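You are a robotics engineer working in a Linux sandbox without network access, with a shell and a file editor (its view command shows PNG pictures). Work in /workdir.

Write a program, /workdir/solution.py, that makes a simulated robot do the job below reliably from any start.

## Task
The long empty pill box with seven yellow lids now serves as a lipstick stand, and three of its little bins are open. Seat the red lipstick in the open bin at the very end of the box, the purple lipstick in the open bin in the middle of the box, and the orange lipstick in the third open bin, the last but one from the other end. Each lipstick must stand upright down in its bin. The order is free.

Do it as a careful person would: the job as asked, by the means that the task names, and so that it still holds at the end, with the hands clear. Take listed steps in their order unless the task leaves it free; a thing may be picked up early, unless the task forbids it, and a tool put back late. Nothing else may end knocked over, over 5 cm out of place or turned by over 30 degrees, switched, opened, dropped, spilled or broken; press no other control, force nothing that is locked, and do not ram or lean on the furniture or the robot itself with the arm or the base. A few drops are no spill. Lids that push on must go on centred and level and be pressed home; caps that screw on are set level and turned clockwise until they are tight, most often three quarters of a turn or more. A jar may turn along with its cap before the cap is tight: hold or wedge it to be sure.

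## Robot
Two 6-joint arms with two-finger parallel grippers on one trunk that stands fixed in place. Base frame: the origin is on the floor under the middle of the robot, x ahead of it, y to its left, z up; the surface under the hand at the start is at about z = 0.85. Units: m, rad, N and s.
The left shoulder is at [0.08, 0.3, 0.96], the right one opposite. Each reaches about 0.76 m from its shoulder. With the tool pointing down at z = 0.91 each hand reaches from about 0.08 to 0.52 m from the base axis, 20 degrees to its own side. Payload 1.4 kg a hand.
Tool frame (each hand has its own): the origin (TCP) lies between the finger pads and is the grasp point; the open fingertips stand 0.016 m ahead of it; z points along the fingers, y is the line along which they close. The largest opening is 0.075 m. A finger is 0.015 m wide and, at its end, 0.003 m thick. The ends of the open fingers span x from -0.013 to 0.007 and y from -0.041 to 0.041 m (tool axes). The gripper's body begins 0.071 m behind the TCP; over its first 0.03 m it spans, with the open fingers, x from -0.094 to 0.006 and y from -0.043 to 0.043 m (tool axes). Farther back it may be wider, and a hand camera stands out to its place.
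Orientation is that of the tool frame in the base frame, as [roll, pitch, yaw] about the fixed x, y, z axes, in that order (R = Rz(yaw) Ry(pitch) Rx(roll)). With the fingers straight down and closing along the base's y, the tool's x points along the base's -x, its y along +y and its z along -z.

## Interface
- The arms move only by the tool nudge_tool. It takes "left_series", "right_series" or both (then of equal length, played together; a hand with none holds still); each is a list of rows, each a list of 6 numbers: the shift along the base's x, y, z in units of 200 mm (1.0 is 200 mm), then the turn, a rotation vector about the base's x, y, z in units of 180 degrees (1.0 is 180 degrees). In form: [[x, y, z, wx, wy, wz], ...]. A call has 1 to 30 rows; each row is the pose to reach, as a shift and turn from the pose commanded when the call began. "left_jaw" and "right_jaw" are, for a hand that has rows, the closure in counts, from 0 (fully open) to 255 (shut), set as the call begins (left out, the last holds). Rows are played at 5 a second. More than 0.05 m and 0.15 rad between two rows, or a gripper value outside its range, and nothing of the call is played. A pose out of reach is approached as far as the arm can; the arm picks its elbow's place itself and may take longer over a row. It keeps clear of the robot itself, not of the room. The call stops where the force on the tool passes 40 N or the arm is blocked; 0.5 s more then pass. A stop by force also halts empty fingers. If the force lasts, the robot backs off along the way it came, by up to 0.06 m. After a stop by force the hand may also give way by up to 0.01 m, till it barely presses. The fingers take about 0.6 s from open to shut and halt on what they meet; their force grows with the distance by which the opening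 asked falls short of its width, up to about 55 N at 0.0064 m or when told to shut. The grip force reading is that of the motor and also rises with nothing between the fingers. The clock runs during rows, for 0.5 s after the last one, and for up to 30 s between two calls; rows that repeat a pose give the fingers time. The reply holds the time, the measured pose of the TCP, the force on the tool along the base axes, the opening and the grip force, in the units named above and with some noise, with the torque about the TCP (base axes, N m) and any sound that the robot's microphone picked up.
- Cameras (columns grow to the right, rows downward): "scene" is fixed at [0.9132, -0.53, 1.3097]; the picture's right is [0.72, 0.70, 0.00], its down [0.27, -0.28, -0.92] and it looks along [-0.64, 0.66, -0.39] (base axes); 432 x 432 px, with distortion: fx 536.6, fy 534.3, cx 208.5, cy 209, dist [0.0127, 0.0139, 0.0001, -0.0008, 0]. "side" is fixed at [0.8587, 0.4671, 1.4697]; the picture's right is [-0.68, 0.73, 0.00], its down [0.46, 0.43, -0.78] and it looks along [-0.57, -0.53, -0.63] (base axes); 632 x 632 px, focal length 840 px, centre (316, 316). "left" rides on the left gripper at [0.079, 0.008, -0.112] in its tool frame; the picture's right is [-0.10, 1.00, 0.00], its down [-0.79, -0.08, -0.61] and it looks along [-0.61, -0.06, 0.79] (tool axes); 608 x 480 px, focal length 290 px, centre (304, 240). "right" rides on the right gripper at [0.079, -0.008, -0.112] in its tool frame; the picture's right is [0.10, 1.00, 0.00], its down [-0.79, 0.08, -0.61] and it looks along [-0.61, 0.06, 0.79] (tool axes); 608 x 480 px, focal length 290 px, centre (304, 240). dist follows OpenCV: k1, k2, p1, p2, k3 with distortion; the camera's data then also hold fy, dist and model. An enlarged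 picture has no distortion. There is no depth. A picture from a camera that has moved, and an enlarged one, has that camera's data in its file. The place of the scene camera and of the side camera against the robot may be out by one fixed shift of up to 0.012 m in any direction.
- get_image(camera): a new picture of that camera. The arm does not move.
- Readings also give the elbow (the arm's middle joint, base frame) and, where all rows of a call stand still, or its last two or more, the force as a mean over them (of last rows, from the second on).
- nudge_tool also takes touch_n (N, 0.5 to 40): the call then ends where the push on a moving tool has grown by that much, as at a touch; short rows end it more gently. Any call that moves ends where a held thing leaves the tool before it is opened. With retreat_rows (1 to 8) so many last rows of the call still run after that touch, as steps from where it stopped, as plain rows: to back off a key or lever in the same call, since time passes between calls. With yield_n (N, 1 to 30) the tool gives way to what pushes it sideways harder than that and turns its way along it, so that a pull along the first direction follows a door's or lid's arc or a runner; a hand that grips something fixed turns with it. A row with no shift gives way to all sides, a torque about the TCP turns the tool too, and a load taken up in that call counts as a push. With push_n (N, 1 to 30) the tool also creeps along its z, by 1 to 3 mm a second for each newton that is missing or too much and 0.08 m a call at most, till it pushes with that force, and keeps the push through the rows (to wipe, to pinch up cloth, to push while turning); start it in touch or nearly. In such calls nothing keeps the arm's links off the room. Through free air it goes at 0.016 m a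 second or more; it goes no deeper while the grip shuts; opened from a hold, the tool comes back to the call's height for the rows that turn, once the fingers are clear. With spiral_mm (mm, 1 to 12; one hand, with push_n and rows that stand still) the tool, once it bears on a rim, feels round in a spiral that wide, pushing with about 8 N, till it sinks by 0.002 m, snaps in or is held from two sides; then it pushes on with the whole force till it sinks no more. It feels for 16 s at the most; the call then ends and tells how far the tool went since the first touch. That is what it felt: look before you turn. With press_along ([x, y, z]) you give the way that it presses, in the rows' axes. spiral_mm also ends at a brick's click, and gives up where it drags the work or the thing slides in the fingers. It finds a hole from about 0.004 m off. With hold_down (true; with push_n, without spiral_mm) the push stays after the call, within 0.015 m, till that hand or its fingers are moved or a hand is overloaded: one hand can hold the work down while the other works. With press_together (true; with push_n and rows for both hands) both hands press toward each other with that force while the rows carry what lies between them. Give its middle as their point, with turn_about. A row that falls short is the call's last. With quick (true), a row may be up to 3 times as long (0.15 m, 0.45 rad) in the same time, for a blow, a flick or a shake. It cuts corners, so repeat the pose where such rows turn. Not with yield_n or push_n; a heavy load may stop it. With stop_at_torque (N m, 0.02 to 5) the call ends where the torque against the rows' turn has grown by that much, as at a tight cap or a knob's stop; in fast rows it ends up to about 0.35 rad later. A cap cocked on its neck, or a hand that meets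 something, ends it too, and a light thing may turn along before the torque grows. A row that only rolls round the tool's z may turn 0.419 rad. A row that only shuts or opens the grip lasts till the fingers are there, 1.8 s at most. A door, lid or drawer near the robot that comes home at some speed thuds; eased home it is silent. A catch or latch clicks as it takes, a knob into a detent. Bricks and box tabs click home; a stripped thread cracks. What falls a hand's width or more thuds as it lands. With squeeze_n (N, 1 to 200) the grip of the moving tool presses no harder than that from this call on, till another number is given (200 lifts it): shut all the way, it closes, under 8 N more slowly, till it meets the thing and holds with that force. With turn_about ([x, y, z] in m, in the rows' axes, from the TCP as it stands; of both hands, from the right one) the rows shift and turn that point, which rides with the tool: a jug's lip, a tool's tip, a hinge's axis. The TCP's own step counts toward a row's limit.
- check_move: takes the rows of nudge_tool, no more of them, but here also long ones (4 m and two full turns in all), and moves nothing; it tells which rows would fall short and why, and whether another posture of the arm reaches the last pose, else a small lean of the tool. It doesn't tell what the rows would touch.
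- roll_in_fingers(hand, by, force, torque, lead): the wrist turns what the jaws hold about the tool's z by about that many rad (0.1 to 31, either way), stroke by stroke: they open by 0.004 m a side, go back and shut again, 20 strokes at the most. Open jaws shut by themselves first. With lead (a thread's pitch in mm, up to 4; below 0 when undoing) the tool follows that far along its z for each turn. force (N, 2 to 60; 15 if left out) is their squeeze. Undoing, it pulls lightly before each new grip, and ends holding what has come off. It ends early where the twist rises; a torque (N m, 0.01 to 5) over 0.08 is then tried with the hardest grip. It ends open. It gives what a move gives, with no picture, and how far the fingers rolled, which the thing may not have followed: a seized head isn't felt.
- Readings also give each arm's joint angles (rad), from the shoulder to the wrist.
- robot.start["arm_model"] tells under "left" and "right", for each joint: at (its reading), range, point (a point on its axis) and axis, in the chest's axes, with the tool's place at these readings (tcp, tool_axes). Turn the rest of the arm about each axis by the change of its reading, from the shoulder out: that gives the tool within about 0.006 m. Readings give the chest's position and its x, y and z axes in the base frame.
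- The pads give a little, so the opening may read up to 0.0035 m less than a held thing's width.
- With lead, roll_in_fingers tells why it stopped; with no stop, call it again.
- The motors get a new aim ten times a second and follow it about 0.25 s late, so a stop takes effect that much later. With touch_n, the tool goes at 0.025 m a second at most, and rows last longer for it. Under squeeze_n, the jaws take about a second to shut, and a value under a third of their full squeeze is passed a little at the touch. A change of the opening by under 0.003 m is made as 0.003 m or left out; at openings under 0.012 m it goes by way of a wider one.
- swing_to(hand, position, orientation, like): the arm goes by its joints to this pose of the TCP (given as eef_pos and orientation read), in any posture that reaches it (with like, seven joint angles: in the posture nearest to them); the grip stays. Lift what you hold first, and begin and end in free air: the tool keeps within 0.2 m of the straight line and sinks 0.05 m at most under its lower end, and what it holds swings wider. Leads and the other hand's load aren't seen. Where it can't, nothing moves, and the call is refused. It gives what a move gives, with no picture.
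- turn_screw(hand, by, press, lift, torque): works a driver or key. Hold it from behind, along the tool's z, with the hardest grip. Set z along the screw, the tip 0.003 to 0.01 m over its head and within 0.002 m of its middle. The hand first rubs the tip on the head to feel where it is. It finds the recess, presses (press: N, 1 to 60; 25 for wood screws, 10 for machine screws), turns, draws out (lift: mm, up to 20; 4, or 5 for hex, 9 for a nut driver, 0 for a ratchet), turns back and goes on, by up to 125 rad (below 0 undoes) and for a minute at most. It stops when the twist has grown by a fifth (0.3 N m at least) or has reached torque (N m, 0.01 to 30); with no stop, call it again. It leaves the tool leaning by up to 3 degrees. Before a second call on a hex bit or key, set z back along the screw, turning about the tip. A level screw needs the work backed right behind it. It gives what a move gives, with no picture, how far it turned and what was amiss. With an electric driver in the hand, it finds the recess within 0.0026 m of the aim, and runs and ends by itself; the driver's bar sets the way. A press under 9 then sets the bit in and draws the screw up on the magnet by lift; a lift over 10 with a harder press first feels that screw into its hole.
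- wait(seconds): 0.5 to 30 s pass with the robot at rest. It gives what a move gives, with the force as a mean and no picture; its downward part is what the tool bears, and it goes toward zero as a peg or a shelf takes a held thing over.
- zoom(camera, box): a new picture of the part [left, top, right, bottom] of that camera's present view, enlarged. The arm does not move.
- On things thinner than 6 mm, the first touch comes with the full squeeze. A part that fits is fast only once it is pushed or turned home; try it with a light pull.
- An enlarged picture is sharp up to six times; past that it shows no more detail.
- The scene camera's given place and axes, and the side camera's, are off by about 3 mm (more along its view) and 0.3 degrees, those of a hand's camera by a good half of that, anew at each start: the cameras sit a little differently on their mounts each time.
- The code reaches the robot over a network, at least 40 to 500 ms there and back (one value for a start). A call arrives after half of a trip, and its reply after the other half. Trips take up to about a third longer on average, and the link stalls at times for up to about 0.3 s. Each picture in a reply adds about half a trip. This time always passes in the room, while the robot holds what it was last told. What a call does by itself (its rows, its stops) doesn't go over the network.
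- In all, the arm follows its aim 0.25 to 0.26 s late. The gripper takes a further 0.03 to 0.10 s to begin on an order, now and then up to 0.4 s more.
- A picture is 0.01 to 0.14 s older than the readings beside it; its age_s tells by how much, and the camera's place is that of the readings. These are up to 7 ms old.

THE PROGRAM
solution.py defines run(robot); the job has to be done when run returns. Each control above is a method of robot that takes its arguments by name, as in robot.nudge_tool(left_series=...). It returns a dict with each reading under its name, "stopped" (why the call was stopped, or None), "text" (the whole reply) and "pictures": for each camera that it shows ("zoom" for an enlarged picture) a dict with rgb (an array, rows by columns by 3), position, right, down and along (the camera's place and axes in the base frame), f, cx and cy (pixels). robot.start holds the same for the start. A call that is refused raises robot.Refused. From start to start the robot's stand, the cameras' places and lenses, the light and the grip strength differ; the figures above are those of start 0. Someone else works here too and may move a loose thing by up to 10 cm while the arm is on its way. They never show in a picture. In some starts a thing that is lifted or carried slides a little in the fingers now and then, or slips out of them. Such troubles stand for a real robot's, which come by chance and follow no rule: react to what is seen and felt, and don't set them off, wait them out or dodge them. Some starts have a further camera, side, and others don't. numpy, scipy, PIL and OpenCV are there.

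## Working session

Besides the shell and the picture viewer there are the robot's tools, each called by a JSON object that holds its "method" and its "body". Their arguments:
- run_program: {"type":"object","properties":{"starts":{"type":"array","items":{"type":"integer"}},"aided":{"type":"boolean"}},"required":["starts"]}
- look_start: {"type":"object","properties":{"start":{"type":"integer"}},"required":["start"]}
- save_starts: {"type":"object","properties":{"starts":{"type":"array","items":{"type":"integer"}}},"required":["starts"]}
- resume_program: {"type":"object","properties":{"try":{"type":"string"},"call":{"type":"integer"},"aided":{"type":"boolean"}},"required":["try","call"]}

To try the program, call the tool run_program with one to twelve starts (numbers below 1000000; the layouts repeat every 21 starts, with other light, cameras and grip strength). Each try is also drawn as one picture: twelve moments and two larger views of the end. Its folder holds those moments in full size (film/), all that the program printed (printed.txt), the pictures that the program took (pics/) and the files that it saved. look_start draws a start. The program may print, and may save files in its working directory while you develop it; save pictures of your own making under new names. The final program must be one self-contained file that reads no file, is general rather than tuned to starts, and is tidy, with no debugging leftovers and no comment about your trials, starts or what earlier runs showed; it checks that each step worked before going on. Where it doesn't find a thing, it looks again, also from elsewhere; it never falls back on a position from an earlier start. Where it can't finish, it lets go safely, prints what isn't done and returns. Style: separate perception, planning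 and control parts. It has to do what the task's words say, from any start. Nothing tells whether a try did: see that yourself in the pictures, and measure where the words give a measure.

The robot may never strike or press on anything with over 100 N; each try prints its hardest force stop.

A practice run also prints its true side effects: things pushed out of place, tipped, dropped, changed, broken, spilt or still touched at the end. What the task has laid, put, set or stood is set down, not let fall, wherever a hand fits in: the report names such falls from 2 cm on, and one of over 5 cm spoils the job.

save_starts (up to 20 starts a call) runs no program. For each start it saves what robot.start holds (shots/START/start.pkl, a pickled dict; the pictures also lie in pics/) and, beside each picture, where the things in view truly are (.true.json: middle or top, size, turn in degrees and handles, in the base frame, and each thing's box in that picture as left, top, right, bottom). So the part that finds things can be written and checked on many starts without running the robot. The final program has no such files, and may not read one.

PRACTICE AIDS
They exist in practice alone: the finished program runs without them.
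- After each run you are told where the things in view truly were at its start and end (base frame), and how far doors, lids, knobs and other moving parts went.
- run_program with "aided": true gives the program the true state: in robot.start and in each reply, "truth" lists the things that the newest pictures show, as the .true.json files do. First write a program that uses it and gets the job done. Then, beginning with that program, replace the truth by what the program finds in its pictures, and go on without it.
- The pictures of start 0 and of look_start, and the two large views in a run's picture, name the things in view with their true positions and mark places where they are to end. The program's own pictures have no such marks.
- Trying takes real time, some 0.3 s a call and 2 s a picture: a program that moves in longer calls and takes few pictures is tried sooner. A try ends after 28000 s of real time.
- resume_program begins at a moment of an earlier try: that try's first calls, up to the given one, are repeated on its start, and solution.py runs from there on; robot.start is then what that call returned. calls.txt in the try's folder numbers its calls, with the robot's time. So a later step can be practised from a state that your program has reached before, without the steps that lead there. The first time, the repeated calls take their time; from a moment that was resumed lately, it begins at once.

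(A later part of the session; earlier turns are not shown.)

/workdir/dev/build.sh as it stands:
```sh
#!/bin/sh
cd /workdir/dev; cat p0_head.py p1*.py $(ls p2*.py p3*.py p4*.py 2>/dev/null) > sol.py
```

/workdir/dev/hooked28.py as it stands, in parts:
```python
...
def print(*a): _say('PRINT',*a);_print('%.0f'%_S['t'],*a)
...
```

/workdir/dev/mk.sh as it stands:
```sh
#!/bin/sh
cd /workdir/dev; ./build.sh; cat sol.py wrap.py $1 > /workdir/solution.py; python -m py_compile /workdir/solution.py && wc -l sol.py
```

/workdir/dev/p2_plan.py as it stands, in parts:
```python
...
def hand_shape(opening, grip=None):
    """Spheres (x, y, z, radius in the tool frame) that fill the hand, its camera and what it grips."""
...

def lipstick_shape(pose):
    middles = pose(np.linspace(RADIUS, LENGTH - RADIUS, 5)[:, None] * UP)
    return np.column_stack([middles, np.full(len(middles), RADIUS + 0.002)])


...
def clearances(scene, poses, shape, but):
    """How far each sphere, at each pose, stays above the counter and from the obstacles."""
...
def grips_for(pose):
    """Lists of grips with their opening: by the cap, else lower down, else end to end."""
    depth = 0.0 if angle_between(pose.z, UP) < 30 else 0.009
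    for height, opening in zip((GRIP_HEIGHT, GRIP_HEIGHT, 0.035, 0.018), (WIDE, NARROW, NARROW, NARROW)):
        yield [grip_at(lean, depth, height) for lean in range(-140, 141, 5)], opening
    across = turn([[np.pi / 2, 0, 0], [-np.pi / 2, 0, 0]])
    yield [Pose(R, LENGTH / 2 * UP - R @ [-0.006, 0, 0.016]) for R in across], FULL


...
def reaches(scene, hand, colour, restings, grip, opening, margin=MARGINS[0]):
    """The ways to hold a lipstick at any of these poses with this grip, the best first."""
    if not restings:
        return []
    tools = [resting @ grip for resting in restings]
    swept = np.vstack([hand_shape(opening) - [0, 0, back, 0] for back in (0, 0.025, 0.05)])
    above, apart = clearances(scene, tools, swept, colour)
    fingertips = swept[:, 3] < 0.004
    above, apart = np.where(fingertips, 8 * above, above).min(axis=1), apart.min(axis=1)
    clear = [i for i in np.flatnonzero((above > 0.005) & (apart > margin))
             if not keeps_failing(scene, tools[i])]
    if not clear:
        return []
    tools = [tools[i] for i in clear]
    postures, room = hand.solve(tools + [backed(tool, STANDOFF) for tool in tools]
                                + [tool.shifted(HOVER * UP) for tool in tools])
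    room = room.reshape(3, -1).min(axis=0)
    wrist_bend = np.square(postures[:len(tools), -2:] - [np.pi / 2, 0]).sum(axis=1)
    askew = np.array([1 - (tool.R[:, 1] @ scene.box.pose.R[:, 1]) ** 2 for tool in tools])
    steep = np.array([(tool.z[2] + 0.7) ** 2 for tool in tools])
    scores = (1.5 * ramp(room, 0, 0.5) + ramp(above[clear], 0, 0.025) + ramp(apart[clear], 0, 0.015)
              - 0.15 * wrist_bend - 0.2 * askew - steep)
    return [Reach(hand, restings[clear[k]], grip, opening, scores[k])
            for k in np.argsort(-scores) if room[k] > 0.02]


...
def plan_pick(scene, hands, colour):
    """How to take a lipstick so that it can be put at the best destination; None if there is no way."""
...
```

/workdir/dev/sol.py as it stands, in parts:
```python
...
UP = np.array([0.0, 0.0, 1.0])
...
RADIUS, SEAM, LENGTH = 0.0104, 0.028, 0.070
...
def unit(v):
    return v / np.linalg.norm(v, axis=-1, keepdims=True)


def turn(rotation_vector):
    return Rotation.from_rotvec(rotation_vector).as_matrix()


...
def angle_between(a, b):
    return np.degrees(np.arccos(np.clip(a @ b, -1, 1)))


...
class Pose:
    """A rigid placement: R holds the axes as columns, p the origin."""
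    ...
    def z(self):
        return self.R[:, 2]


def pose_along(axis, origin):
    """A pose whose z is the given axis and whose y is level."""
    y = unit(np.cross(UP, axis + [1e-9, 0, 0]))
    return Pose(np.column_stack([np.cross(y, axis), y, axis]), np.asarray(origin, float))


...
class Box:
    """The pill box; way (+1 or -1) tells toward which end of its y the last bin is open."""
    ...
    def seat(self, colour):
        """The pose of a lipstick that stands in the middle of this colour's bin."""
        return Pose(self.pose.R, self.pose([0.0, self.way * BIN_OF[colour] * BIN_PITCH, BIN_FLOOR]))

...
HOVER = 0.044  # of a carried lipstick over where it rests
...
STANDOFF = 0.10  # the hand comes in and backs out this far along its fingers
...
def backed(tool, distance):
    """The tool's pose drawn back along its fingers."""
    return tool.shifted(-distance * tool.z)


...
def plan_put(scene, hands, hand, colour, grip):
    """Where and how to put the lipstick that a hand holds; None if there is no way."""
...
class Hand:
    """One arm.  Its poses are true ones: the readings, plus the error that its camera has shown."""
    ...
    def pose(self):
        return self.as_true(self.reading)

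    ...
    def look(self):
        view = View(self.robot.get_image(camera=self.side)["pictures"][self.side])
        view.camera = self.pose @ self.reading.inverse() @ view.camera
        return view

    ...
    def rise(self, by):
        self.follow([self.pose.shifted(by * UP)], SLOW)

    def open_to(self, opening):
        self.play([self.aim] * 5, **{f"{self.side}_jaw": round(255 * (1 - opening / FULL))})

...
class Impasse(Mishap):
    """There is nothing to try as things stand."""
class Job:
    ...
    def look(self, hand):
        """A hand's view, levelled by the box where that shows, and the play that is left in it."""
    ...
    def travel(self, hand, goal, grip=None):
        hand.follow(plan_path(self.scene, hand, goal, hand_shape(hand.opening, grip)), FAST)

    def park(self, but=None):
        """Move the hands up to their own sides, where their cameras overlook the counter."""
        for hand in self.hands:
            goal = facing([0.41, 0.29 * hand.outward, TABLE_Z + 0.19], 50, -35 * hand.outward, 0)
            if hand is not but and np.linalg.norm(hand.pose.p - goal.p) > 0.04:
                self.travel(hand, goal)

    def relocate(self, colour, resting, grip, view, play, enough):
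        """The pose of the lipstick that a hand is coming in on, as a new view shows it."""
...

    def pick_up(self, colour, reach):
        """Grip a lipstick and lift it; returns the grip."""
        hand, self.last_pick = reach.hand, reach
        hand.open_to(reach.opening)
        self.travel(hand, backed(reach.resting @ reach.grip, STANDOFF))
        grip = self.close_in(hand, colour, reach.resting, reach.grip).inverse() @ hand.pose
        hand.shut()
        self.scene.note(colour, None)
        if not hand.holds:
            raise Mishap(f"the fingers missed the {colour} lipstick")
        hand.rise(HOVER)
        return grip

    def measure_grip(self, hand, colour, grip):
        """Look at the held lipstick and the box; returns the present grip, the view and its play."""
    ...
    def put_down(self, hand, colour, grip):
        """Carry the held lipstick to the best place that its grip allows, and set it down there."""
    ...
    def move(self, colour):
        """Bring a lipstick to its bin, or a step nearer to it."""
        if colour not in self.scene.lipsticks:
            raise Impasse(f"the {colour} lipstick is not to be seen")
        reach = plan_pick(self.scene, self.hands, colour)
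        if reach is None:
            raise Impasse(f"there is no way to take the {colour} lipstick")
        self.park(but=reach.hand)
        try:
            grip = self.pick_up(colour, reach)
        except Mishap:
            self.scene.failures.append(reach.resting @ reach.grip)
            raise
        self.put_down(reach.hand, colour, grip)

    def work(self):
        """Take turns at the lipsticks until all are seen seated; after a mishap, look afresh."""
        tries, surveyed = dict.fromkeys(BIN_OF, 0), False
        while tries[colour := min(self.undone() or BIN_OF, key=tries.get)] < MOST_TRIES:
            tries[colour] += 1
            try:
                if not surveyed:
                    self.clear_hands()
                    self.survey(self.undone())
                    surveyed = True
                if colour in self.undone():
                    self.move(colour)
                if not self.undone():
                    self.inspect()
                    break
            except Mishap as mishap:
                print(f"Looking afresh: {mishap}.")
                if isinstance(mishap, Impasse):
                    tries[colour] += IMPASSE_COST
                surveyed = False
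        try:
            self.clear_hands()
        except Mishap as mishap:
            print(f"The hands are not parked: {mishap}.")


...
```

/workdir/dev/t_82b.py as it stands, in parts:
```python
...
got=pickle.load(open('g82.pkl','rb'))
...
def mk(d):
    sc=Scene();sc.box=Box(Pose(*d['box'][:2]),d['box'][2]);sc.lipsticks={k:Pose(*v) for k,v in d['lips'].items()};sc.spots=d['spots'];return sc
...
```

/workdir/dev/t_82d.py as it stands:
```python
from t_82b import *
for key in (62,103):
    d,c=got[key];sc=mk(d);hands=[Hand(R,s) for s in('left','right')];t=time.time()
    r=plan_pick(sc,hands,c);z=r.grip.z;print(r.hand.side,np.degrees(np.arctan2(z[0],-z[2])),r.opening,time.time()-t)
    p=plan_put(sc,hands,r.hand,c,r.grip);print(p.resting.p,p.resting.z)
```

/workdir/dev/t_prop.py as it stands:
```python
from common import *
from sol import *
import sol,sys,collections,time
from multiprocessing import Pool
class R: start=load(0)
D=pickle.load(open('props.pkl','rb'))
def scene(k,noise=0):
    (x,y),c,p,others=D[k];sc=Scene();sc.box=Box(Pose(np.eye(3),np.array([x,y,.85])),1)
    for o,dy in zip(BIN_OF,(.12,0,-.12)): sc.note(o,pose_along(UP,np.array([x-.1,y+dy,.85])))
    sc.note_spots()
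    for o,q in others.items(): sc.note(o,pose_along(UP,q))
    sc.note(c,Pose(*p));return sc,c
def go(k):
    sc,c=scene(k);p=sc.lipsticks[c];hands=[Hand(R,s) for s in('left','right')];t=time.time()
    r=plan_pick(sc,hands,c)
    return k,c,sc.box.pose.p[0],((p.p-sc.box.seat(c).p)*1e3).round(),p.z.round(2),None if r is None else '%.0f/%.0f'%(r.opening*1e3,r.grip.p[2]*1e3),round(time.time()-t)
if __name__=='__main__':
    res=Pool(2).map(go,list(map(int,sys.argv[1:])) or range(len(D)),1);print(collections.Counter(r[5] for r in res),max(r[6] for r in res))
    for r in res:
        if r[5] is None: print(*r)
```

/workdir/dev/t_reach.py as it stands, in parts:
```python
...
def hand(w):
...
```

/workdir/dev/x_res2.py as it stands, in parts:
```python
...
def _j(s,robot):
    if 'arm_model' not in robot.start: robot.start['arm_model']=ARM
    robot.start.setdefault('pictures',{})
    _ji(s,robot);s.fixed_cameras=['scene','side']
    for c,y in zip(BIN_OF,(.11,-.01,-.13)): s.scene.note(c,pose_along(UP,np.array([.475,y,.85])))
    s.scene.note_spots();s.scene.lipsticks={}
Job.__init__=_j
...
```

{"method": "resume_program", "body": {"try": "028_start82", "call": 61}}

```text
start 82: the program ran to its end; ended at 673 s after 240 calls; force stops 0; side effects: morning tipped; morning was pushed out of place; morning mon was changed; morning thu was changed; morning sat was changed; picture: runs/031_start82/film.png
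truly, at the start (base frame, m): red lipstick middle [0.48, 0.12, 0.882], turned -90.0 degrees; monday cell of the morning pill box top [0.58, 0.095, 0.853], turned -90.0 degrees; purple lipstick middle [0.48, 0.0, 0.882], turned -90.0 degrees; thursday cell of the morning pill box top [0.58, 0.0, 0.853], turned -90.0 degrees; orange lipstick middle [0.48, -0.12, 0.882], turned -90.0 degrees; saturday cell of the morning pill box top [0.58, -0.063, 0.853], turned -90.0 degrees; lipstick cap middle [0.48, -0.12, 0.899], turned -90.0 degrees; lipstick cap middle [0.48, 0.12, 0.899], turned -90.0 degrees; oils drawer middle [0.571, 0.314, 0.716], slid to 0.0 (shut 0.0, open 0.312); cuticle pusher middle [0.655, 0.298, 0.854], turned -86.0 degrees; sunday lid of the morning pill box middle [0.577, -0.095, 0.872], turned to -0.0 degrees (shut 0.0, open 115.0); battery drawer middle [0.571, -0.164, 0.716], slid to 0.0 (shut 0.0, open 0.312); monday lid of the morning pill box middle [0.611, 0.095, 0.892], turned to 115.0 degrees (shut 0.0, open 115.0); tuesday lid of the morning pill box middle [0.577, 0.064, 0.872], turned to -0.0 degrees (shut 0.0, open 115.0); lipstick cap middle [0.48, 0.0, 0.899], turned -90.0 degrees; calcium tablet middle [0.658, -0.467, 0.857], turned -90.0 degrees
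truly, at the end (base frame, m): red lipstick middle [0.609, 0.088, 0.864], turned -104.0 degrees; monday cell of the morning pill box top [0.571, 0.092, 0.87], turned -96.0 degrees; purple lipstick middle [0.522, 0.003, 0.86], turned 50.0 degrees; thursday cell of the morning pill box top [0.561, -0.003, 0.87], turned -96.0 degrees; orange lipstick middle [0.592, -0.068, 0.864], turned -98.0 degrees; saturday cell of the morning pill box top [0.555, -0.066, 0.87], turned -96.0 degrees; sunday lid of the morning pill box middle [0.571, -0.1, 0.876], turned to -0.0 degrees (shut 0.0, open 115.0); cuticle pusher middle [0.655, 0.298, 0.854], turned -86.0 degrees; rechargeable battery middle [0.672, -0.259, 0.857], turned 80.0 degrees; rechargeable battery middle [0.672, -0.199, 0.857], turned -82.0 degrees; rechargeable battery middle [0.688, -0.291, 0.857], turned -70.0 degrees; rechargeable battery middle [0.688, -0.229, 0.857], turned -102.0 degrees; friday lid of the morning pill box middle [0.577, -0.036, 0.876], turned to 0.0 degrees (shut 0.0, open 115.0); tuesday lid of the morning pill box middle [0.586, 0.058, 0.876], turned to -0.0 degrees (shut 0.0, open 115.0); saturday lid of the morning pill box middle [0.599, -0.07, 0.851], turned to 96.8 degrees (shut 0.0, open 115.0); lipstick cap middle [0.609, -0.07, 0.864], turned -98.0 degrees
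truly, parts that move: oils drawer slides from 0 (shut) to 312 (open) mm: 0 at the start, 0 to 0 on the way, 0 at the end; sunday lid of the morning pill box turns from 0 (shut) to 115 (open) degrees: -0 at the start, -0 to -0 on the way, -0 at the end; battery drawer slides from 0 (shut) to 312 (open) mm: 0 at the start, 0 to 0 on the way, 0 at the end; monday lid of the morning pill box turns from 0 (shut) to 115 (open) degrees: 115 at the start, 94.7 to 115 on the way, 96.8 at the end; tuesday lid of the morning pill box turns from 0 (shut) to 115 (open) degrees: -0 at the start, -0 to -0 on the way, -0 at the end; monday lid of the evening pill box turns from 0 (shut) to 115 (open) degrees: -0 at the start, -0 to -0 on the way, -0 at the end; saturday lid of the morning pill box turns from 0 (shut) to 115 (open) degrees: 115 at the start, 96.8 to 115 on the way, 96.8 at the end; friday lid of the morning pill box turns from 0 (shut) to 115 (open) degrees: -0 at the start, -0 to -0 on the way, 0 at the end
160 Looking afresh: the fingers do not get round the red lipstick.
212 Looking afresh: the box does not show under the hand.
288 Looking afresh: the box is not to be seen.
342 Looking afresh: the box is not to be seen.
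396 Looking afresh: the box is not to be seen.
450 Looking afresh: the box is not to be seen.
504 Looking afresh: the box is not to be seen.
559 Looking afresh: the box is not to be seen.
613 Looking afresh: the box is not to be seen.
668 Looking afresh: the box is not to be seen.
673 Not seated: red, purple.
```

```bash
cd /workdir/dev; cp sol.py ../solution.py; awk '{t=$1+0} (t<214)' ../runs/031_start82/trace.txt | grep -v "error\|  lip orange" | cut -c1-165 | head -100
```

```text
   0.0 #0 CLEAR_HANDS
 125.6 #1   follow left to [410.0 290.0 1040.0] miss [-2.9 1.1 -3.4] [-0.1 1.0 -0.5] op 40.3
 125.6 #1 SURVEY
 125.6 #2   box ('[580.1 -6.1 844.3]', '[0.1 0.1 -0.2]', '0.88')
 125.6 #2   lip red ('[574.2 77.9 856.1]', '[22.7 0.6 52.6]', '0.67')
 125.6 #2   lip purple ('[557.7 -41.1 869.5]', '[-19.8 53.3 7.3]', '0.58')
 125.6 #3   box ('[581.2 2.5 844.0]', '[0.0 0.0 -0.3]', '0.83')
 125.6 #3   lip red None
 125.6 #3   lip purple ('[552.4 0.2 848.8]', '[4.2 25.9 51.0]', '0.65')
 125.6 #4   box ('[576.6 4.7 839.4]', '[2.4 0.4 -1.5]', '0.85')
 125.6 #4   lip red ('[576.9 86.2 857.8]', '[30.9 -5.9 47.9]', '0.98')
 125.6 #4   lip purple ('[583.3 -41.5 870.2]', '[-16.9 54.4 6.0]', '0.96')
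 125.6 #5   box ('[590.7 2.3 869.5]', '[1.5 -1.7 -0.6]', '0.87')
 125.6 #5   lip red ('[613.4 125.9 860.4]', '[-44.8 -35.7 0.2]', '0.71')
 125.6 #5   lip purple ('[589.3 10.7 864.4]', '[-21.4 52.2 10.1]', '0.98')
 133.6 #6   follow left to [423.8 39.9 984.3] miss [-2.8 2.6 -0.7] [0.3 1.0 -0.4] op 40.3
 133.6 #7   box ('[582.4 -7.2 849.5]', '[-0.3 -0.2 -0.5]', '0.93')
 133.6 #7   lip red ('[598.0 84.3 852.9]', '[0.0 -0.7 57.3]', '0.92')
 133.6 #7   lip purple ('[571.5 -22.5 876.9]', '[-16.2 54.5 7.3]', '0.99')
 133.6 #7   noted red [577.5 84.7 858.1] [0.4 0.0 0.9]
 133.6 #7   noted purple [566.8 -20.5 879.2] [-0.3 0.9 0.1]
 133.6 #7   noted orange [581.3 -66.2 853.0] [0.0 0.0 1.0]
 133.6 #7 PICK red left lean 60 th 38 az -26 at [577.5 84.7 858.1] ax [0.4 0.0 0.9] op 0.050 sc 2.07
 140.6 #9   follow left to [542.9 112.6 984.3] miss [-3.0 0.5 -2.2] [0.1 1.1 -0.5] op 50.2
 140.6 #10   box ('[578.4 -6.6 848.8]', '[-0.2 -0.0 -0.3]', '0.92')
 140.6 #10   lip purple ('[566.7 -20.8 879.1]', '[-17.9 53.9 8.0]', '1.00')
 140.6 #10   lip red ('[578.9 84.4 856.7]', '[25.4 -1.1 51.3]', '0.86')
 143.6 #11   follow left to [578.7 94.6 940.2] miss [-2.0 1.4 -1.0] [-0.2 0.8 -0.2] op 50.2
 144.6 #12   nudge [-2.0 1.4 -1.0] at [580.1 93.7 939.9]
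 144.6 #13   lip red ('[577.3 82.9 858.0]', '[25.5 -2.0 51.3]', '0.85')
 147.1 #14   follow left to [600.5 81.1 904.5] miss [-2.7 0.7 -2.6] [-0.3 0.9 -0.3] op 50.2
 148.1 #15   nudge [-2.7 0.7 -2.6] at [600.4 81.0 898.2]
 149.1 #16   relax [601.5 81.1 897.6]
 149.1 #17   lip red ('[577.1 82.9 858.3]', '[26.0 -2.2 51.0]', '0.83')
 150.6 #18   follow left to [600.7 80.9 904.6] miss [-3.4 -0.0 -2.8] [-0.1 1.0 -0.2] op 50.4
 151.6 #19   nudge [-3.4 -0.0 -2.8] at [600.4 81.3 894.7]
 152.6 #20   relax [602.0 81.2 894.9]
 152.6 #21   lip red ('[576.3 83.0 858.6]', '[26.3 -2.4 50.8]', '0.83')
 154.1 #22   follow left to [600.2 80.8 904.8] miss [-4.2 -0.0 0.4] [0.0 0.8 -0.3] op 50.2
 155.1 #23   nudge [-4.2 -0.0 0.4] at [598.6 81.9 893.8]
 156.1 #24   relax [600.4 81.1 894.7]
 156.1 #25   lip red ('[575.6 83.8 859.1]', '[26.7 -2.5 50.7]', '0.83')
 157.6 #26   follow left to [599.8 81.5 905.1] miss [-3.0 0.2 -0.8] [-0.1 0.8 -0.2] op 50.4
 158.6 #27   nudge [-3.0 0.2 -0.8] at [600.7 81.9 898.9]
 159.7 #28   relax [601.1 81.4 898.5]
 159.7 #29   lip red ('[575.6 83.9 859.1]', '[26.7 -2.8 50.6]', '0.83')
 159.7 #29 PRINT Looking afresh: the fingers do not get round the red lipstick.
 159.7 #29 CLEAR_HANDS
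 162.5 #30   follow left to [601.1 81.4 950.0] miss [-0.5 0.1 -9.6] [1.0 2.7 -0.3] op 50.2
 168.7 #31   follow left to [410.0 290.0 1040.0] miss [-3.3 1.6 -3.6] [0.1 1.3 -0.6] op 50.2
 168.7 #31 SURVEY
 168.7 #32   box ('[580.2 -9.0 843.3]', '[-0.0 0.0 -0.6]', '0.84')
 168.7 #32   lip red ('[580.1 78.6 866.9]', '[22.3 19.3 49.1]', '0.74')
 168.7 #32   lip purple ('[556.8 -45.7 868.6]', '[-19.9 53.3 7.1]', '0.55')
 168.7 #33   box ('[581.5 2.1 842.6]', '[0.1 -0.1 -0.9]', '0.80')
 168.7 #33   lip red None
 168.7 #33   lip purple ('[558.8 -10.3 860.4]', '[-19.3 54.0 -0.0]', '0.87')
 168.7 #34   box ('[585.8 -11.4 846.8]', '[0.0 -1.0 -0.8]', '0.85')
 168.7 #34   lip red ('[573.3 88.3 859.6]', '[27.7 -7.5 49.6]', '0.90')
 168.7 #34   lip purple ('[598.4 -76.7 860.4]', '[-9.1 56.6 -0.0]', '0.88')
 168.7 #35   box ('[581.9 -5.5 849.9]', '[0.4 -0.4 -0.8]', '0.85')
 168.7 #35   lip red ('[588.2 77.5 883.2]', '[-15.5 -42.6 35.1]', '0.60')
 168.7 #35   lip purple ('[588.5 6.9 864.2]', '[-21.0 52.4 9.9]', '0.98')
 174.7 #36   follow left to [424.0 37.0 984.4] miss [-3.6 3.0 -1.6] [0.6 1.1 -0.5] op 50.2
 174.7 #37   box ('[575.4 -4.8 855.3]', '[0.5 1.1 -0.3]', '0.93')
 174.7 #37   lip red ('[596.6 81.6 852.9]', '[-0.2 -0.7 57.3]', '0.91')
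 174.7 #37   lip purple ('[571.2 -24.7 877.4]', '[-15.8 54.6 7.1]', '0.98')
 174.7 #37   noted red [579.4 82.4 857.1] [0.4 -0.0 0.9]
 174.7 #37   noted purple [566.7 -22.2 880.0] [-0.3 1.0 0.1]
 174.7 #37 PICK purple right lean 60 th 61 az -14 at [566.7 -22.2 880.0] ax [-0.3 1.0 0.1] op 0.050 sc 2.06
 181.1 #38   follow left to [410.0 290.0 1040.0] miss [-1.9 0.6 -2.4] [0.5 0.9 -0.3] op 50.2
 190.3 #41   follow right to [459.9 46.1 939.0] miss [2.3 0.4 -1.2] [-0.3 -0.4 -0.3] op 50.2
 190.3 #42   box ('[571.3 1.9 844.9]', '[3.4 2.0 -0.4]', '0.89')
 190.3 #42   lip red ('[572.1 85.8 857.0]', '[21.7 -1.5 53.0]', '0.80')
 190.3 #42   lip purple ('[563.6 -18.4 878.3]', '[-14.4 55.2 4.9]', '0.98')
 193.4 #43   follow right to [505.2 41.0 908.7] miss [2.4 1.0 -1.5] [0.3 -0.2 -0.3] op 50.2
 194.4 #44   nudge [2.4 1.0 -1.5] at [505.1 40.9 909.5]
 194.4 #45   lip purple ('[564.3 -19.9 878.3]', '[-15.4 54.9 5.6]', '0.95')
 196.9 #46   follow right to [543.0 27.4 887.9] miss [2.3 0.3 -2.5] [0.0 -0.2 0.0] op 50.2
 197.9 #47   nudge [2.3 0.3 -2.5] at [543.1 28.0 887.9]
 197.9 #48   lip purple ('[565.9 -19.3 878.1]', '[-16.9 54.4 5.9]', '0.95')
 202.2 #49 shut 0.0208
 205.1 #50   follow right to [544.8 30.1 930.6] miss [1.3 0.7 1.7] [0.0 -0.6 -0.3] op 19.5
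 205.1 #51   box None
 205.1 #51   held purple ('[563.8 -20.8 920.5]', '[-18.8 53.5 8.4]', 'slid', '[-3.1 -3.3 2.0]', '2.2')
 205.1 #51 PUT purple right lean 56 th 56 az 9 at [574.5 -3.5 853.0] ax [-0.0 -0.0 1.0] op 0.050 sc 3.44
 211.5 #52   follow right to [572.0 -3.0 951.7] miss [-2.3 -0.2 -0.8] [-0.3 1.0 -0.2] op 19.5
 211.5 #53   box None
 211.5 #53   held purple ('[576.1 -2.4 898.1]', '[0.7 0.4 57.3]', 'slid', '[-1.6 0.7 0.2]', '1.8')
 211.5 #53 PRINT Looking afresh: the box does not show under the hand.
 211.5 #53 CLEAR_HANDS
 213.6 #54   follow right to [574.3 -2.8 952.6] miss [0.0 -0.3 0.0] [-0.0 0.1 -0.0] op 19.5
```

View /workdir/runs/031_start82/film.png

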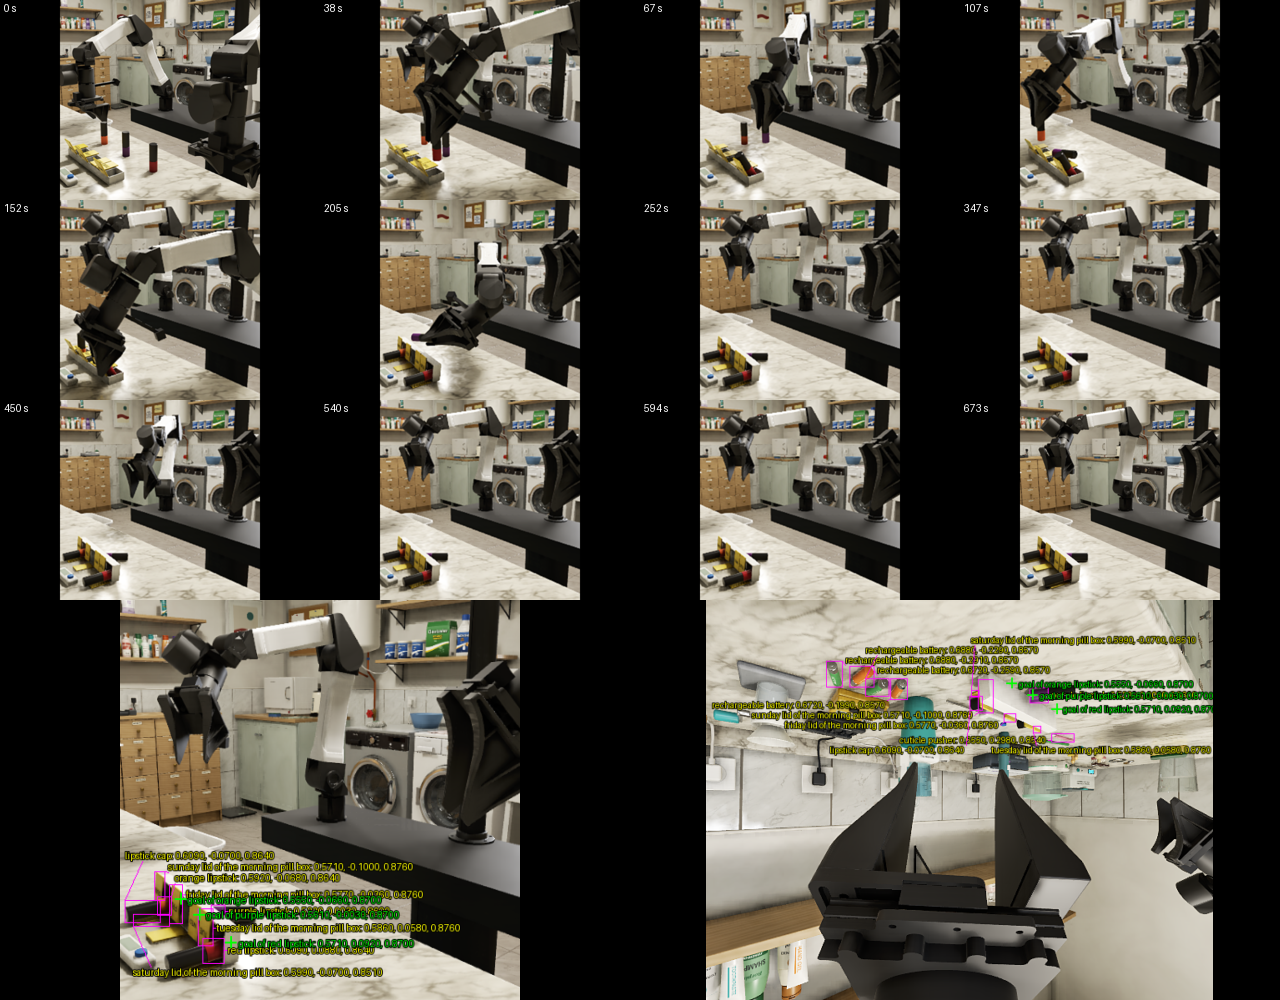

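```bash
cd /workdir/dev; python - <<'E'
s=open('p2_plan.py').read()
def rep(old,new):
    global s
    assert s.count(old)==1,old;s=s.replace(old,new)
rep('''def lipstick_shape(pose):''','''def swept_shape(opening):
    """The room that the hand takes as it comes in with this opening and shuts on a lipstick."""
    shut = LENGTH if opening > LENGTH else 2 * RADIUS
    coming = [hand_shape(opening) - [0, 0, back, 0] for back in (0, 0.025, 0.05)]
    return np.unique(np.vstack(coming + [hand_shape((opening + shut) / 2), hand_shape(shut)]), axis=0)


def lipstick_shape(pose):''')
rep('''    swept = np.vstack([hand_shape(opening) - [0, 0, back, 0] for back in (0, 0.025, 0.05)])
''','''    swept = swept_shape(opening)
''')
rep("angle_between(pose.z, UP) < 30 else 0.009","angle_between(pose.z, UP) < 15 else 0.009")
open('p2_plan.py','w').write(s)
E
./build.sh; python t_82d.py; cat > t_prop3.py <<'E'
from t_prop import *
def go3(k):
    sc,c=scene(k);hands=[Hand(R,s) for s in('left','right')];t=time.time();r=plan_pick(sc,hands,c);p=sc.lipsticks[c]
    if r is None: return k,None,-99,round(time.time()-t),c,sc.box.pose.p[0],((p.p-sc.box.seat(c).p)*1e3).round(),p.z.round(2)
    ap=clearances(sc,[r.resting@r.grip],swept_shape(r.opening),c)[1].min()
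    return k,'%.0f/%.0f'%(r.opening*1e3,r.grip.p[2]*1e3),round(ap*1e3,1),round(time.time()-t),c,sc.box.pose.p[0],((p.p-sc.box.seat(c).p)*1e3).round(),p.z.round(2)
if __name__=='__main__':
    res=Pool(2).map(go3,list(map(int,sys.argv[1:])) or range(len(D)),1);print(collections.Counter(r[1] for r in res),max(r[3] for r in res))
    for r in res:
        if r[2]<2: print(*r)
E
time OMP_NUM_THREADS=1 timeout 560 python t_prop3.py
```

```text
left 70.00000000000001 0.05 1.6467180252075195
[0.5784 0.0894 0.855 ] [ 0.1908 -0.0006  0.9816]
left 75.0 0.05 1.4345974922180176
[0.6222 0.0948 0.855 ] [ 0.1861 -0.0419  0.9816]
Counter({'50/52': 136, '34/52': 21, '34/35': 12, '75/35': 11, '34/18': 3, None: 1}) 27
28 34/52 -3.4 20 red 0.63 [-39.   8.  25.] [ 0.81 -0.58  0.11]
64 34/52 -3.0 16 red 0.63 [-29.   2.  28.] [ 0.85 -0.51  0.07]
91 34/52 0.6 9 red 0.63 [-37.   8.  23.] [ 0.87 -0.46  0.18]
163 None -99 27 red 0.63 [-52.  11.  17.] [ 0.99 -0.03  0.16]
182 34/52 -0.6 8 orange 0.58 [ -8. -17.  15.] [0.49 0.78 0.39]
real	5m37.152s
user	10m51.697s
sys	0m11.633s
```

```bash
cd /workdir/dev; cp sol.py sol_v19.py; sed -i "s/^    s.scene.note_spots();s.scene.lipsticks={}/&\n    for h in s.hands: h.aim_doubt=1.0/" x_res2.py; head -12 x_res2.py | cut -c1-120; ./mk.sh x_res2.py
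```

```text
_ji=Job.__init__
def _j(s,robot):
    if 'arm_model' not in robot.start: robot.start['arm_model']=ARM
    robot.start.setdefault('pictures',{})
    _ji(s,robot);s.fixed_cameras=['scene','side']
    for c,y in zip(BIN_OF,(.11,-.01,-.13)): s.scene.note(c,pose_along(UP,np.array([.475,y,.85])))
    s.scene.note_spots();s.scene.lipsticks={}
    for h in s.hands: h.aim_doubt=1.0
Job.__init__=_j
ARM={'left': {'at': [-0.00401, 0.46513, 0.0, 1.62752, 1.04929, 1.56469, -0.00471], 'range': [[-2.58309, 3.01942], [-1.53
1415 sol.py
```

{"method": "resume_program", "body": {"try": "028_start82", "call": 61}}

```text
start 82: the program ran to its end; ended at 254 s after 67 calls; force stops 0; side effects: morning mon was changed; picture: runs/032_start82/film.png
truly, at the start (base frame, m): red lipstick middle [0.48, 0.12, 0.882], turned -90.0 degrees; monday cell of the morning pill box top [0.58, 0.095, 0.853], turned -90.0 degrees; purple lipstick middle [0.48, 0.0, 0.882], turned -90.0 degrees; thursday cell of the morning pill box top [0.58, 0.0, 0.853], turned -90.0 degrees; orange lipstick middle [0.48, -0.12, 0.882], turned -90.0 degrees; saturday cell of the morning pill box top [0.58, -0.063, 0.853], turned -90.0 degrees; lipstick cap middle [0.48, -0.12, 0.899], turned -90.0 degrees; lipstick cap middle [0.48, 0.12, 0.899], turned -90.0 degrees; oils drawer middle [0.571, 0.314, 0.716], slid to 0.0 (shut 0.0, open 0.312); cuticle pusher middle [0.655, 0.298, 0.854], turned -86.0 degrees; sunday lid of the morning pill box middle [0.577, -0.095, 0.872], turned to -0.0 degrees (shut 0.0, open 115.0); battery drawer middle [0.571, -0.164, 0.716], slid to 0.0 (shut 0.0, open 0.312); monday lid of the morning pill box middle [0.611, 0.095, 0.892],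 turned to 115.0 degrees (shut 0.0, open 115.0); tuesday lid of the morning pill box middle [0.577, 0.064, 0.872], turned to -0.0 degrees (shut 0.0, open 115.0); lipstick cap middle [0.48, 0.0, 0.899], turned -90.0 degrees; calcium tablet middle [0.658, -0.467, 0.857], turned -90.0 degrees
truly, at the end (base frame, m): red lipstick middle [0.595, 0.086, 0.885], turned 6.0 degrees; monday cell of the morning pill box top [0.599, 0.084, 0.853], turned -97.0 degrees; purple lipstick middle [0.594, -0.011, 0.885], turned 101.0 degrees; thursday cell of the morning pill box top [0.588, -0.011, 0.853], turned -97.0 degrees; orange lipstick middle [0.583, -0.071, 0.885], turned -93.0 degrees; saturday cell of the morning pill box top [0.58, -0.074, 0.853], turned -97.0 degrees; sunday lid of the morning pill box middle [0.573, -0.105, 0.872], turned to -0.0 degrees (shut 0.0, open 115.0); cuticle pusher middle [0.655, 0.298, 0.854], turned -86.0 degrees; lipstick cap middle [0.583, -0.071, 0.902], turned -93.0 degrees; lipstick cap middle [0.595, 0.086, 0.902], turned 6.0 degrees; saturday lid of the morning pill box middle [0.611, -0.077, 0.892], turned to 115.0 degrees (shut 0.0, open 115.0); rechargeable battery middle [0.672, -0.259, 0.857], turned 80.0 degrees; monday lid of the morning pill box middle [0.62, 0.081, 0.894], turned to 89.8 degrees (shut 0.0, open 115.0); rechargeable battery middle [0.672, -0.199, 0.857], turned -82.0 degrees; rechargeable battery middle [0.688, -0.291, 0.857], turned -70.0 degrees; friday lid of the morning pill box middle [0.581, -0.042, 0.872], turned to -0.0 degrees (shut 0.0, open 115.0)
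truly, parts that move: oils drawer slides from 0 (shut) to 312 (open) mm: 0 at the start, 0 to 0 on the way, 0 at the end; sunday lid of the morning pill box turns from 0 (shut) to 115 (open) degrees: -0 at the start, -0 to -0 on the way, -0 at the end; battery drawer slides from 0 (shut) to 312 (open) mm: 0 at the start, 0 to 0 on the way, 0 at the end; monday lid of the morning pill box turns from 0 (shut) to 115 (open) degrees: 115 at the start, 89.8 to 115 on the way, 89.8 at the end; tuesday lid of the morning pill box turns from 0 (shut) to 115 (open) degrees: -0 at the start, -0 to -0 on the way, -0 at the end; wednesday lid of the morning pill box turns from 0 (shut) to 115 (open) degrees: -0 at the start, -0 to -0 on the way, -0 at the end; friday lid of the morning pill box turns from 0 (shut) to 115 (open) degrees: -0 at the start, -0 to -0 on the way, -0 at the end; thursday lid of the morning pill box turns from 0 (shut) to 115 (open) degrees: 115 at the start, 115 to 115 on the way, 115 at the end
177 Looking afresh: the purple lipstick has moved.
254 All three lipsticks stand in their bins.
```

```bash
cd /workdir/dev; cp sol.py ../solution.py; cat ../runs/032_start82/trace.txt | grep -v "error\|  lip orange" | cut -c1-165 | sed -n 18,110p
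```

```text
 125.6 #5   noted orange [581.7 -65.4 853.0] [0.0 0.0 1.0]
 125.6 #5 PICK red left lean 60 th 36 az -20 at [577.0 87.5 857.8] ax [0.4 -0.0 0.9] op 0.050 sc 2.07
 136.4 #7   follow left to [535.7 107.7 989.8] miss [0.9 1.2 2.3] [0.2 -0.5 0.1] op 50.2
 136.4 #8   box ('[577.2 -7.8 850.8]', '[-0.3 0.7 -0.7]', '0.93')
 136.4 #8   lip purple ('[566.8 -21.5 879.2]', '[-17.4 54.0 7.7]', '1.00')
 136.4 #8   lip red ('[579.4 83.6 857.0]', '[25.5 -1.4 51.3]', '0.83')
 139.6 #9   follow left to [571.1 93.6 944.6] miss [0.1 -1.1 -0.6] [0.3 -0.5 0.1] op 50.2
 139.6 #10   lip red ('[579.6 85.3 857.2]', '[25.8 -1.2 51.2]', '0.88')
 142.1 #11   follow left to [595.2 86.4 907.6] miss [-0.3 -0.2 -0.3] [-0.1 0.0 -0.2] op 50.2
 142.1 #12   lip red ('[579.3 86.0 857.3]', '[26.1 -2.2 51.0]', '0.77')
 146.3 #13 shut 0.0211
 148.7 #14   follow left to [598.8 87.8 952.7] miss [1.0 0.5 0.2] [-0.1 -0.3 0.0] op 19.8
 148.7 #15   box ('[582.7 -15.7 849.8]', '[-0.3 -0.2 -6.1]', '0.92')
 148.7 #15   held red ('[580.7 85.3 899.2]', '[20.9 0.1 53.4]', 'slid', '[-1.0 -1.3 -3.5]', '6.0')
 148.7 #15   lip purple None
 148.7 #15 PUT red left lean 55 th 55 az -16 at [592.6 79.5 853.0] ax [0.0 0.0 1.0] op 0.050 sc 3.48
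 154.2 #16   follow left to [588.9 81.6 953.6] miss [0.4 -0.3 5.7] [-0.1 -0.5 0.0] op 19.8
 154.2 #17   box ('[585.8 -15.8 849.1]', '[0.7 0.0 -5.3]', '0.91')
 154.2 #17   held red ('[593.1 79.5 891.2]', '[-2.0 1.2 57.3]', 'slid', '[1.3 0.3 0.3]', '2.6')
 156.4 #18   follow left to [588.5 81.9 919.5] miss [0.3 0.0 -0.9] [-0.1 -0.0 -0.1] op 19.8
 157.4 #19   nudge [-0.0 -0.0 -5.0] at [587.7 82.3 915.0]
 158.4 #20   nudge [-0.0 -0.0 -4.6] at [588.1 81.9 910.9]
 159.3 #21   relax [588.2 83.2 910.6]
 159.3 #21 sunk [588.2 83.2 910.6] to 909.5
 159.3 #22   box ('[587.3 -17.2 850.2]', '[-0.1 -0.3 -5.2]', '0.87')
 159.3 #22   held red ('[592.0 81.4 854.1]', '[-1.3 0.4 57.3]', 'slid', '[-0.3 0.3 -0.1]', '0.7')
 159.3 #22 LET_GO
 165.3 #24   follow left to [510.5 105.5 969.5] miss [-1.4 0.2 -2.4] [0.2 0.3 0.3] op 49.7
 165.3 #25   box ('[587.7 -18.1 848.6]', '[-0.1 -0.0 -5.8]', '0.92')
 165.3 #25   lip red ('[596.7 79.6 852.9]', '[-0.2 -0.2 57.3]', '0.87')
 165.3 #25 PICK purple left lean 55 th 46 az -30 at [574.5 -30.9 879.2] ax [-0.2 1.0 0.1] op 0.050 sc 0.75
 177.2 #28   follow left to [495.6 52.6 962.9] miss [0.7 -1.0 1.9] [-0.2 -0.2 -0.0] op 49.7
 177.2 #29   box ('[583.2 -15.8 850.4]', '[-0.7 1.2 -6.0]', '0.89')
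 177.2 #29   lip purple ('[582.6 -26.8 866.4]', '[-7.2 51.0 25.0]', '0.99')
 177.2 #29 PRINT Looking afresh: the purple lipstick has moved.
 177.2 #29 CLEAR_HANDS
 178.7 #30   follow left to [494.9 53.7 959.3] miss [0.0 -0.1 0.1] [0.0 0.0 0.0] op 49.7
 189.3 #32   follow left to [410.0 290.0 1040.0] miss [-0.8 -0.4 -4.0] [-0.1 0.2 0.1] op 49.7
 189.3 #32 SURVEY
 189.3 #33   box ('[582.6 -18.4 843.1]', '[-0.1 0.0 -4.9]', '0.78')
 189.3 #33   lip purple None
 189.3 #34   box ('[585.3 -6.5 844.0]', '[0.1 -0.1 -5.4]', '0.80')
 189.3 #34   lip purple ('[581.6 -35.6 879.9]', '[-11.4 52.5 20.0]', '0.71')
 189.3 #35   box ('[596.9 -24.4 845.7]', '[0.1 -1.8 -6.1]', '0.82')
 189.3 #35   lip purple ('[586.5 -43.0 861.6]', '[-8.1 49.3 28.1]', '0.91')
 189.3 #36   box ('[585.9 -13.1 848.6]', '[-0.3 -0.6 -5.8]', '0.79')
 189.3 #36   lip purple ('[593.8 -5.5 858.5]', '[-19.4 41.2 34.8]', '0.98')
 189.3 #36   noted purple [576.3 -27.0 870.1] [-0.2 0.9 0.5]
 189.3 #36 PICK purple left lean 50 th 42 az -17 at [576.3 -27.0 870.1] ax [-0.2 0.9 0.5] op 0.050 sc 1.66
 205.4 #39   follow left to [496.6 33.1 974.4] miss [-0.5 0.5 -2.3] [0.2 0.7 0.0] op 49.7
 205.4 #40   box ('[567.4 -11.8 857.1]', '[0.1 1.8 -4.9]', '0.89')
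 205.4 #40   lip purple ('[565.0 -23.8 869.6]', '[-9.3 50.1 26.2]', '0.92')
 208.0 #41   follow left to [521.8 28.2 931.8] miss [-0.7 -0.8 -1.0] [0.1 0.3 0.2] op 49.7
 208.0 #42   lip purple ('[566.7 -23.2 868.2]', '[-7.9 51.0 24.9]', '0.83')
 210.6 #43   follow left to [553.3 19.5 896.2] miss [0.2 -0.4 -1.0] [0.2 0.1 0.1] op 49.7
 210.6 #44   lip purple ('[566.1 -23.7 868.2]', '[-9.2 50.9 24.7]', '0.69')
 214.9 #45 shut 0.0195
 217.3 #46   follow left to [556.0 19.0 943.5] miss [1.2 -0.8 3.1] [-0.1 -0.5 0.0] op 19.5
 217.3 #47   box ('[575.8 -13.9 849.2]', '[-0.6 -0.8 -6.3]', '0.89')
 217.3 #47   held purple ('[572.6 -24.3 909.7]', '[-8.3 50.0 26.8]', 'slid', '[5.2 -0.8 -2.6]', '1.6')
 217.3 #47 PUT purple left lean 48 th 48 az -17 at [574.6 -12.9 853.0] ax [-0.0 0.0 1.0] op 0.050 sc 3.48
 224.1 #48   follow left to [563.4 -7.8 953.1] miss [0.2 -0.3 0.9] [0.1 0.0 0.1] op 19.5
 224.1 #49   box ('[574.2 -14.2 853.0]', '[1.0 -0.2 -5.7]', '0.94')
 224.1 #49   held purple ('[575.9 -13.6 893.4]', '[-0.1 1.5 57.3]', 'slid', '[1.8 0.0 0.3]', '0.6')
 225.5 #50   follow left to [561.1 -11.4 952.9] miss [0.9 -0.8 -0.2] [0.2 -0.1 0.1] op 19.5
 225.5 #51   box ('[573.2 -15.7 850.4]', '[0.0 0.1 -5.6]', '0.93')
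 225.5 #51   held purple ('[572.7 -15.3 897.1]', '[-0.3 0.3 57.3]', 'slid', '[-0.2 -0.1 0.3]', '0.3')
 227.7 #52   follow left to [560.2 -10.6 918.7] miss [0.8 0.5 -0.2] [-0.0 -0.1 0.0] op 19.5
 228.8 #53   nudge [-0.0 -0.0 -5.0] at [559.2 -10.8 912.6]
 229.8 #54   nudge [-0.0 -0.0 -2.9] at [559.8 -11.5 911.9]
 230.7 #55   nudge [-0.0 -0.0 -2.2] at [559.4 -11.5 909.6]
 231.7 #56   relax [559.8 -10.4 910.0]
 231.7 #56 sunk [559.8 -10.4 910.0] to 908.7
 231.7 #57   box ('[573.3 -15.2 850.6]', '[0.1 -0.2 -5.4]', '0.92')
 231.7 #57   held purple ('[572.4 -15.9 853.7]', '[-0.2 0.9 57.3]', 'slid', '[0.2 -0.8 -0.1]', '0.6')
 231.7 #57 LET_GO
 237.7 #59   follow left to [488.8 10.4 976.7] miss [-0.3 -0.3 0.5] [0.1 -0.0 -0.2] op 49.7
 237.7 #60   box ('[573.4 -13.2 850.1]', '[0.1 -0.1 -5.2]', '0.94')
 237.7 #60   lip purple ('[580.3 -14.1 852.9]', '[0.0 0.1 57.3]', '0.91')
 237.7 #60 INSPECT
 239.7 #61   follow left to [473.3 22.8 981.1] miss [-0.2 -1.7 1.0] [-0.1 -0.3 0.2] op 49.7
 239.7 #62   box ('[574.9 -11.7 849.7]', '[-0.1 0.2 -5.2]', '0.93')
 239.7 #62   lip red ('[582.0 85.8 852.7]', '[0.0 0.2 57.3]', '0.98')
 239.7 #62   lip purple ('[582.5 -12.0 852.9]', '[0.2 0.3 57.3]', '0.88')
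 244.5 #63   follow left to [410.0 290.0 1040.0] miss [-1.0 -0.4 -1.5] [-0.2 0.3 -0.2] op 49.7
 248.7 #64   follow right to [475.6 -47.7 981.1] miss [1.7 -0.3 -2.0] [-0.3 0.4 -0.4] op 40.3
 248.7 #65   box ('[582.7 -11.0 854.4]', '[2.9 2.1 -5.5]', '0.93')
 248.7 #65   lip red ('[593.8 79.5 852.8]', '[-0.2 0.3 57.3]', '0.95')
 248.7 #65   lip purple ('[594.8 -17.0 852.8]', '[0.1 -0.1 57.3]', '0.96')
 248.7 #65 CLEAR_HANDS
 250.1 #66   follow left to [411.0 290.4 1041.5] miss [0.8 -0.1 0.4] [0.0 -0.1 -0.0] op 49.7
 254.3 #67   follow right to [410.0 -290.0 1040.0] miss [0.1 1.2 -1.9] [0.4 0.3 0.1] op 40.3
 254.3 #67 PRINT All three lipsticks stand in their bins.
```

```bash
cd /workdir/dev; cat > t_82g.py <<'E'
from t_82b import *
d,c=got[62]
for name,bp,yaw,p,ax in (('survey',(580.5,-5.6),0,(577,87.5,857.8),(.43,-.02,.9)),('close',(577.2,-7.8),-.7,(579.4,83.6,857),(25.5,-1.4,51.3)),('close2',(577.2,-7.8),-.7,(579.3,86,857.3),(26.1,-2.2,51))):
    sc=mk(d);sc.box=Box(Pose(turn(np.radians(yaw)*UP),np.array([*bp,850])/1e3),1);sc.lipsticks['red']=pose_along(unit(np.array(ax)),np.array(p)/1e3)
    hands=[Hand(R,s) for s in('left','right')];t=time.time();r=plan_pick(sc,hands,c);z=r.grip.z;T=r.resting@r.grip
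    print(name,r.hand.side,'lean %.0f th %.0f az %.0f'%(np.degrees(np.arctan2(z[0],-z[2])),angle_between(T.z,-UP),np.degrees(np.arctan2(T.z[1],T.z[0]))),r.opening,r.grip.p,'apart %.1f'%(clearances(sc,[T],swept_shape(r.opening),c)[1].min()*1e3),'lipstick to things %.1f'%(clearances(sc,[Pose(np.eye(3),np.zeros(3))],lipstick_shape(sc.lipsticks['red'])[2:],c)[1].min()*1e3+2),round(time.time()-t,1),plan_put(sc,hands,r.hand,c,r.grip).resting.z)
E
python t_82g.py
```

```text
survey left lean 60 th 35 az -18 0.05 [-0.009  0.     0.052] apart 2.1 lipstick to things 3.6 1.1 [0. 0. 1.]
close left lean 70 th 44 az -3 0.05 [-0.009  0.     0.052] apart -0.1 lipstick to things -1.8 4.6 [ 0.1908 -0.0023  0.9816]
close2 left lean 70 th 43 az -5 0.05 [-0.009  0.     0.052] apart -0.5 lipstick to things -2.3 4.5 [ 0.1908 -0.0023  0.9816]
```

```bash
cd /workdir/dev; python - <<'E'
s=open('p4_task.py').read()
def rep(old,new):
    global s
    assert s.count(old)==1,old;s=s.replace(old,new)
rep('''    def pick_up(self, colour, reach):
        """Grip a lipstick and lift it; returns the grip."""
        hand, self.last_pick = reach.hand, reach
        hand.open_to(reach.opening)
        self.travel(hand, backed(reach.resting @ reach.grip, STANDOFF))
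        grip =''','''    def approach(self, colour):
        """Plan how to take a lipstick, and bring the open hand to where it starts to close in."""
        if colour not in self.scene.lipsticks:
            raise Impasse(f"the {colour} lipstick is not to be seen")
        reach = plan_pick(self.scene, self.hands, colour)
        if reach is None:
            raise Impasse(f"there is no way to take the {colour} lipstick")
        self.park(but=reach.hand)
        self.last_pick = reach
        reach.hand.open_to(reach.opening)
        self.travel(reach.hand, backed(reach.resting @ reach.grip, STANDOFF))
        return reach

    def pick_up(self, colour):
        """Grip a lipstick and lift it; returns the hand and its grip."""
        reach = self.approach(colour)
        if angle_between(reach.resting.z, UP) > 1:
            # There may be little room round a fallen lipstick, so plan again from close by.
            self.relocate(colour, reach.resting, reach.grip, *self.look(reach.hand), enough=0.85)
            reach = self.approach(colour)
        hand = reach.hand
        grip =''')
rep('''        hand.rise(HOVER)
        return grip

''','''        hand.rise(HOVER)
        return hand, grip

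''')
old=s[s.index('        """Bring a lipstick to its bin, or a step nearer to it."""'):s.index('    def work(self)')]
rep(old,'''        """Bring a lipstick to its bin, or a step nearer to it."""
        self.last_pick = None
        try:
            hand, grip = self.pick_up(colour)
        except Mishap:
            if self.last_pick is not None:
                self.scene.failures.append(self.last_pick.resting @ self.last_pick.grip)
            raise
        self.put_down(hand, colour, grip)

''')
open('p4_task.py','w').write(s)
E
./mk.sh x_res2.py; awk 'length>105' sol.py; cp sol.py sol_v20.py
```

```text
1427 sol.py
```

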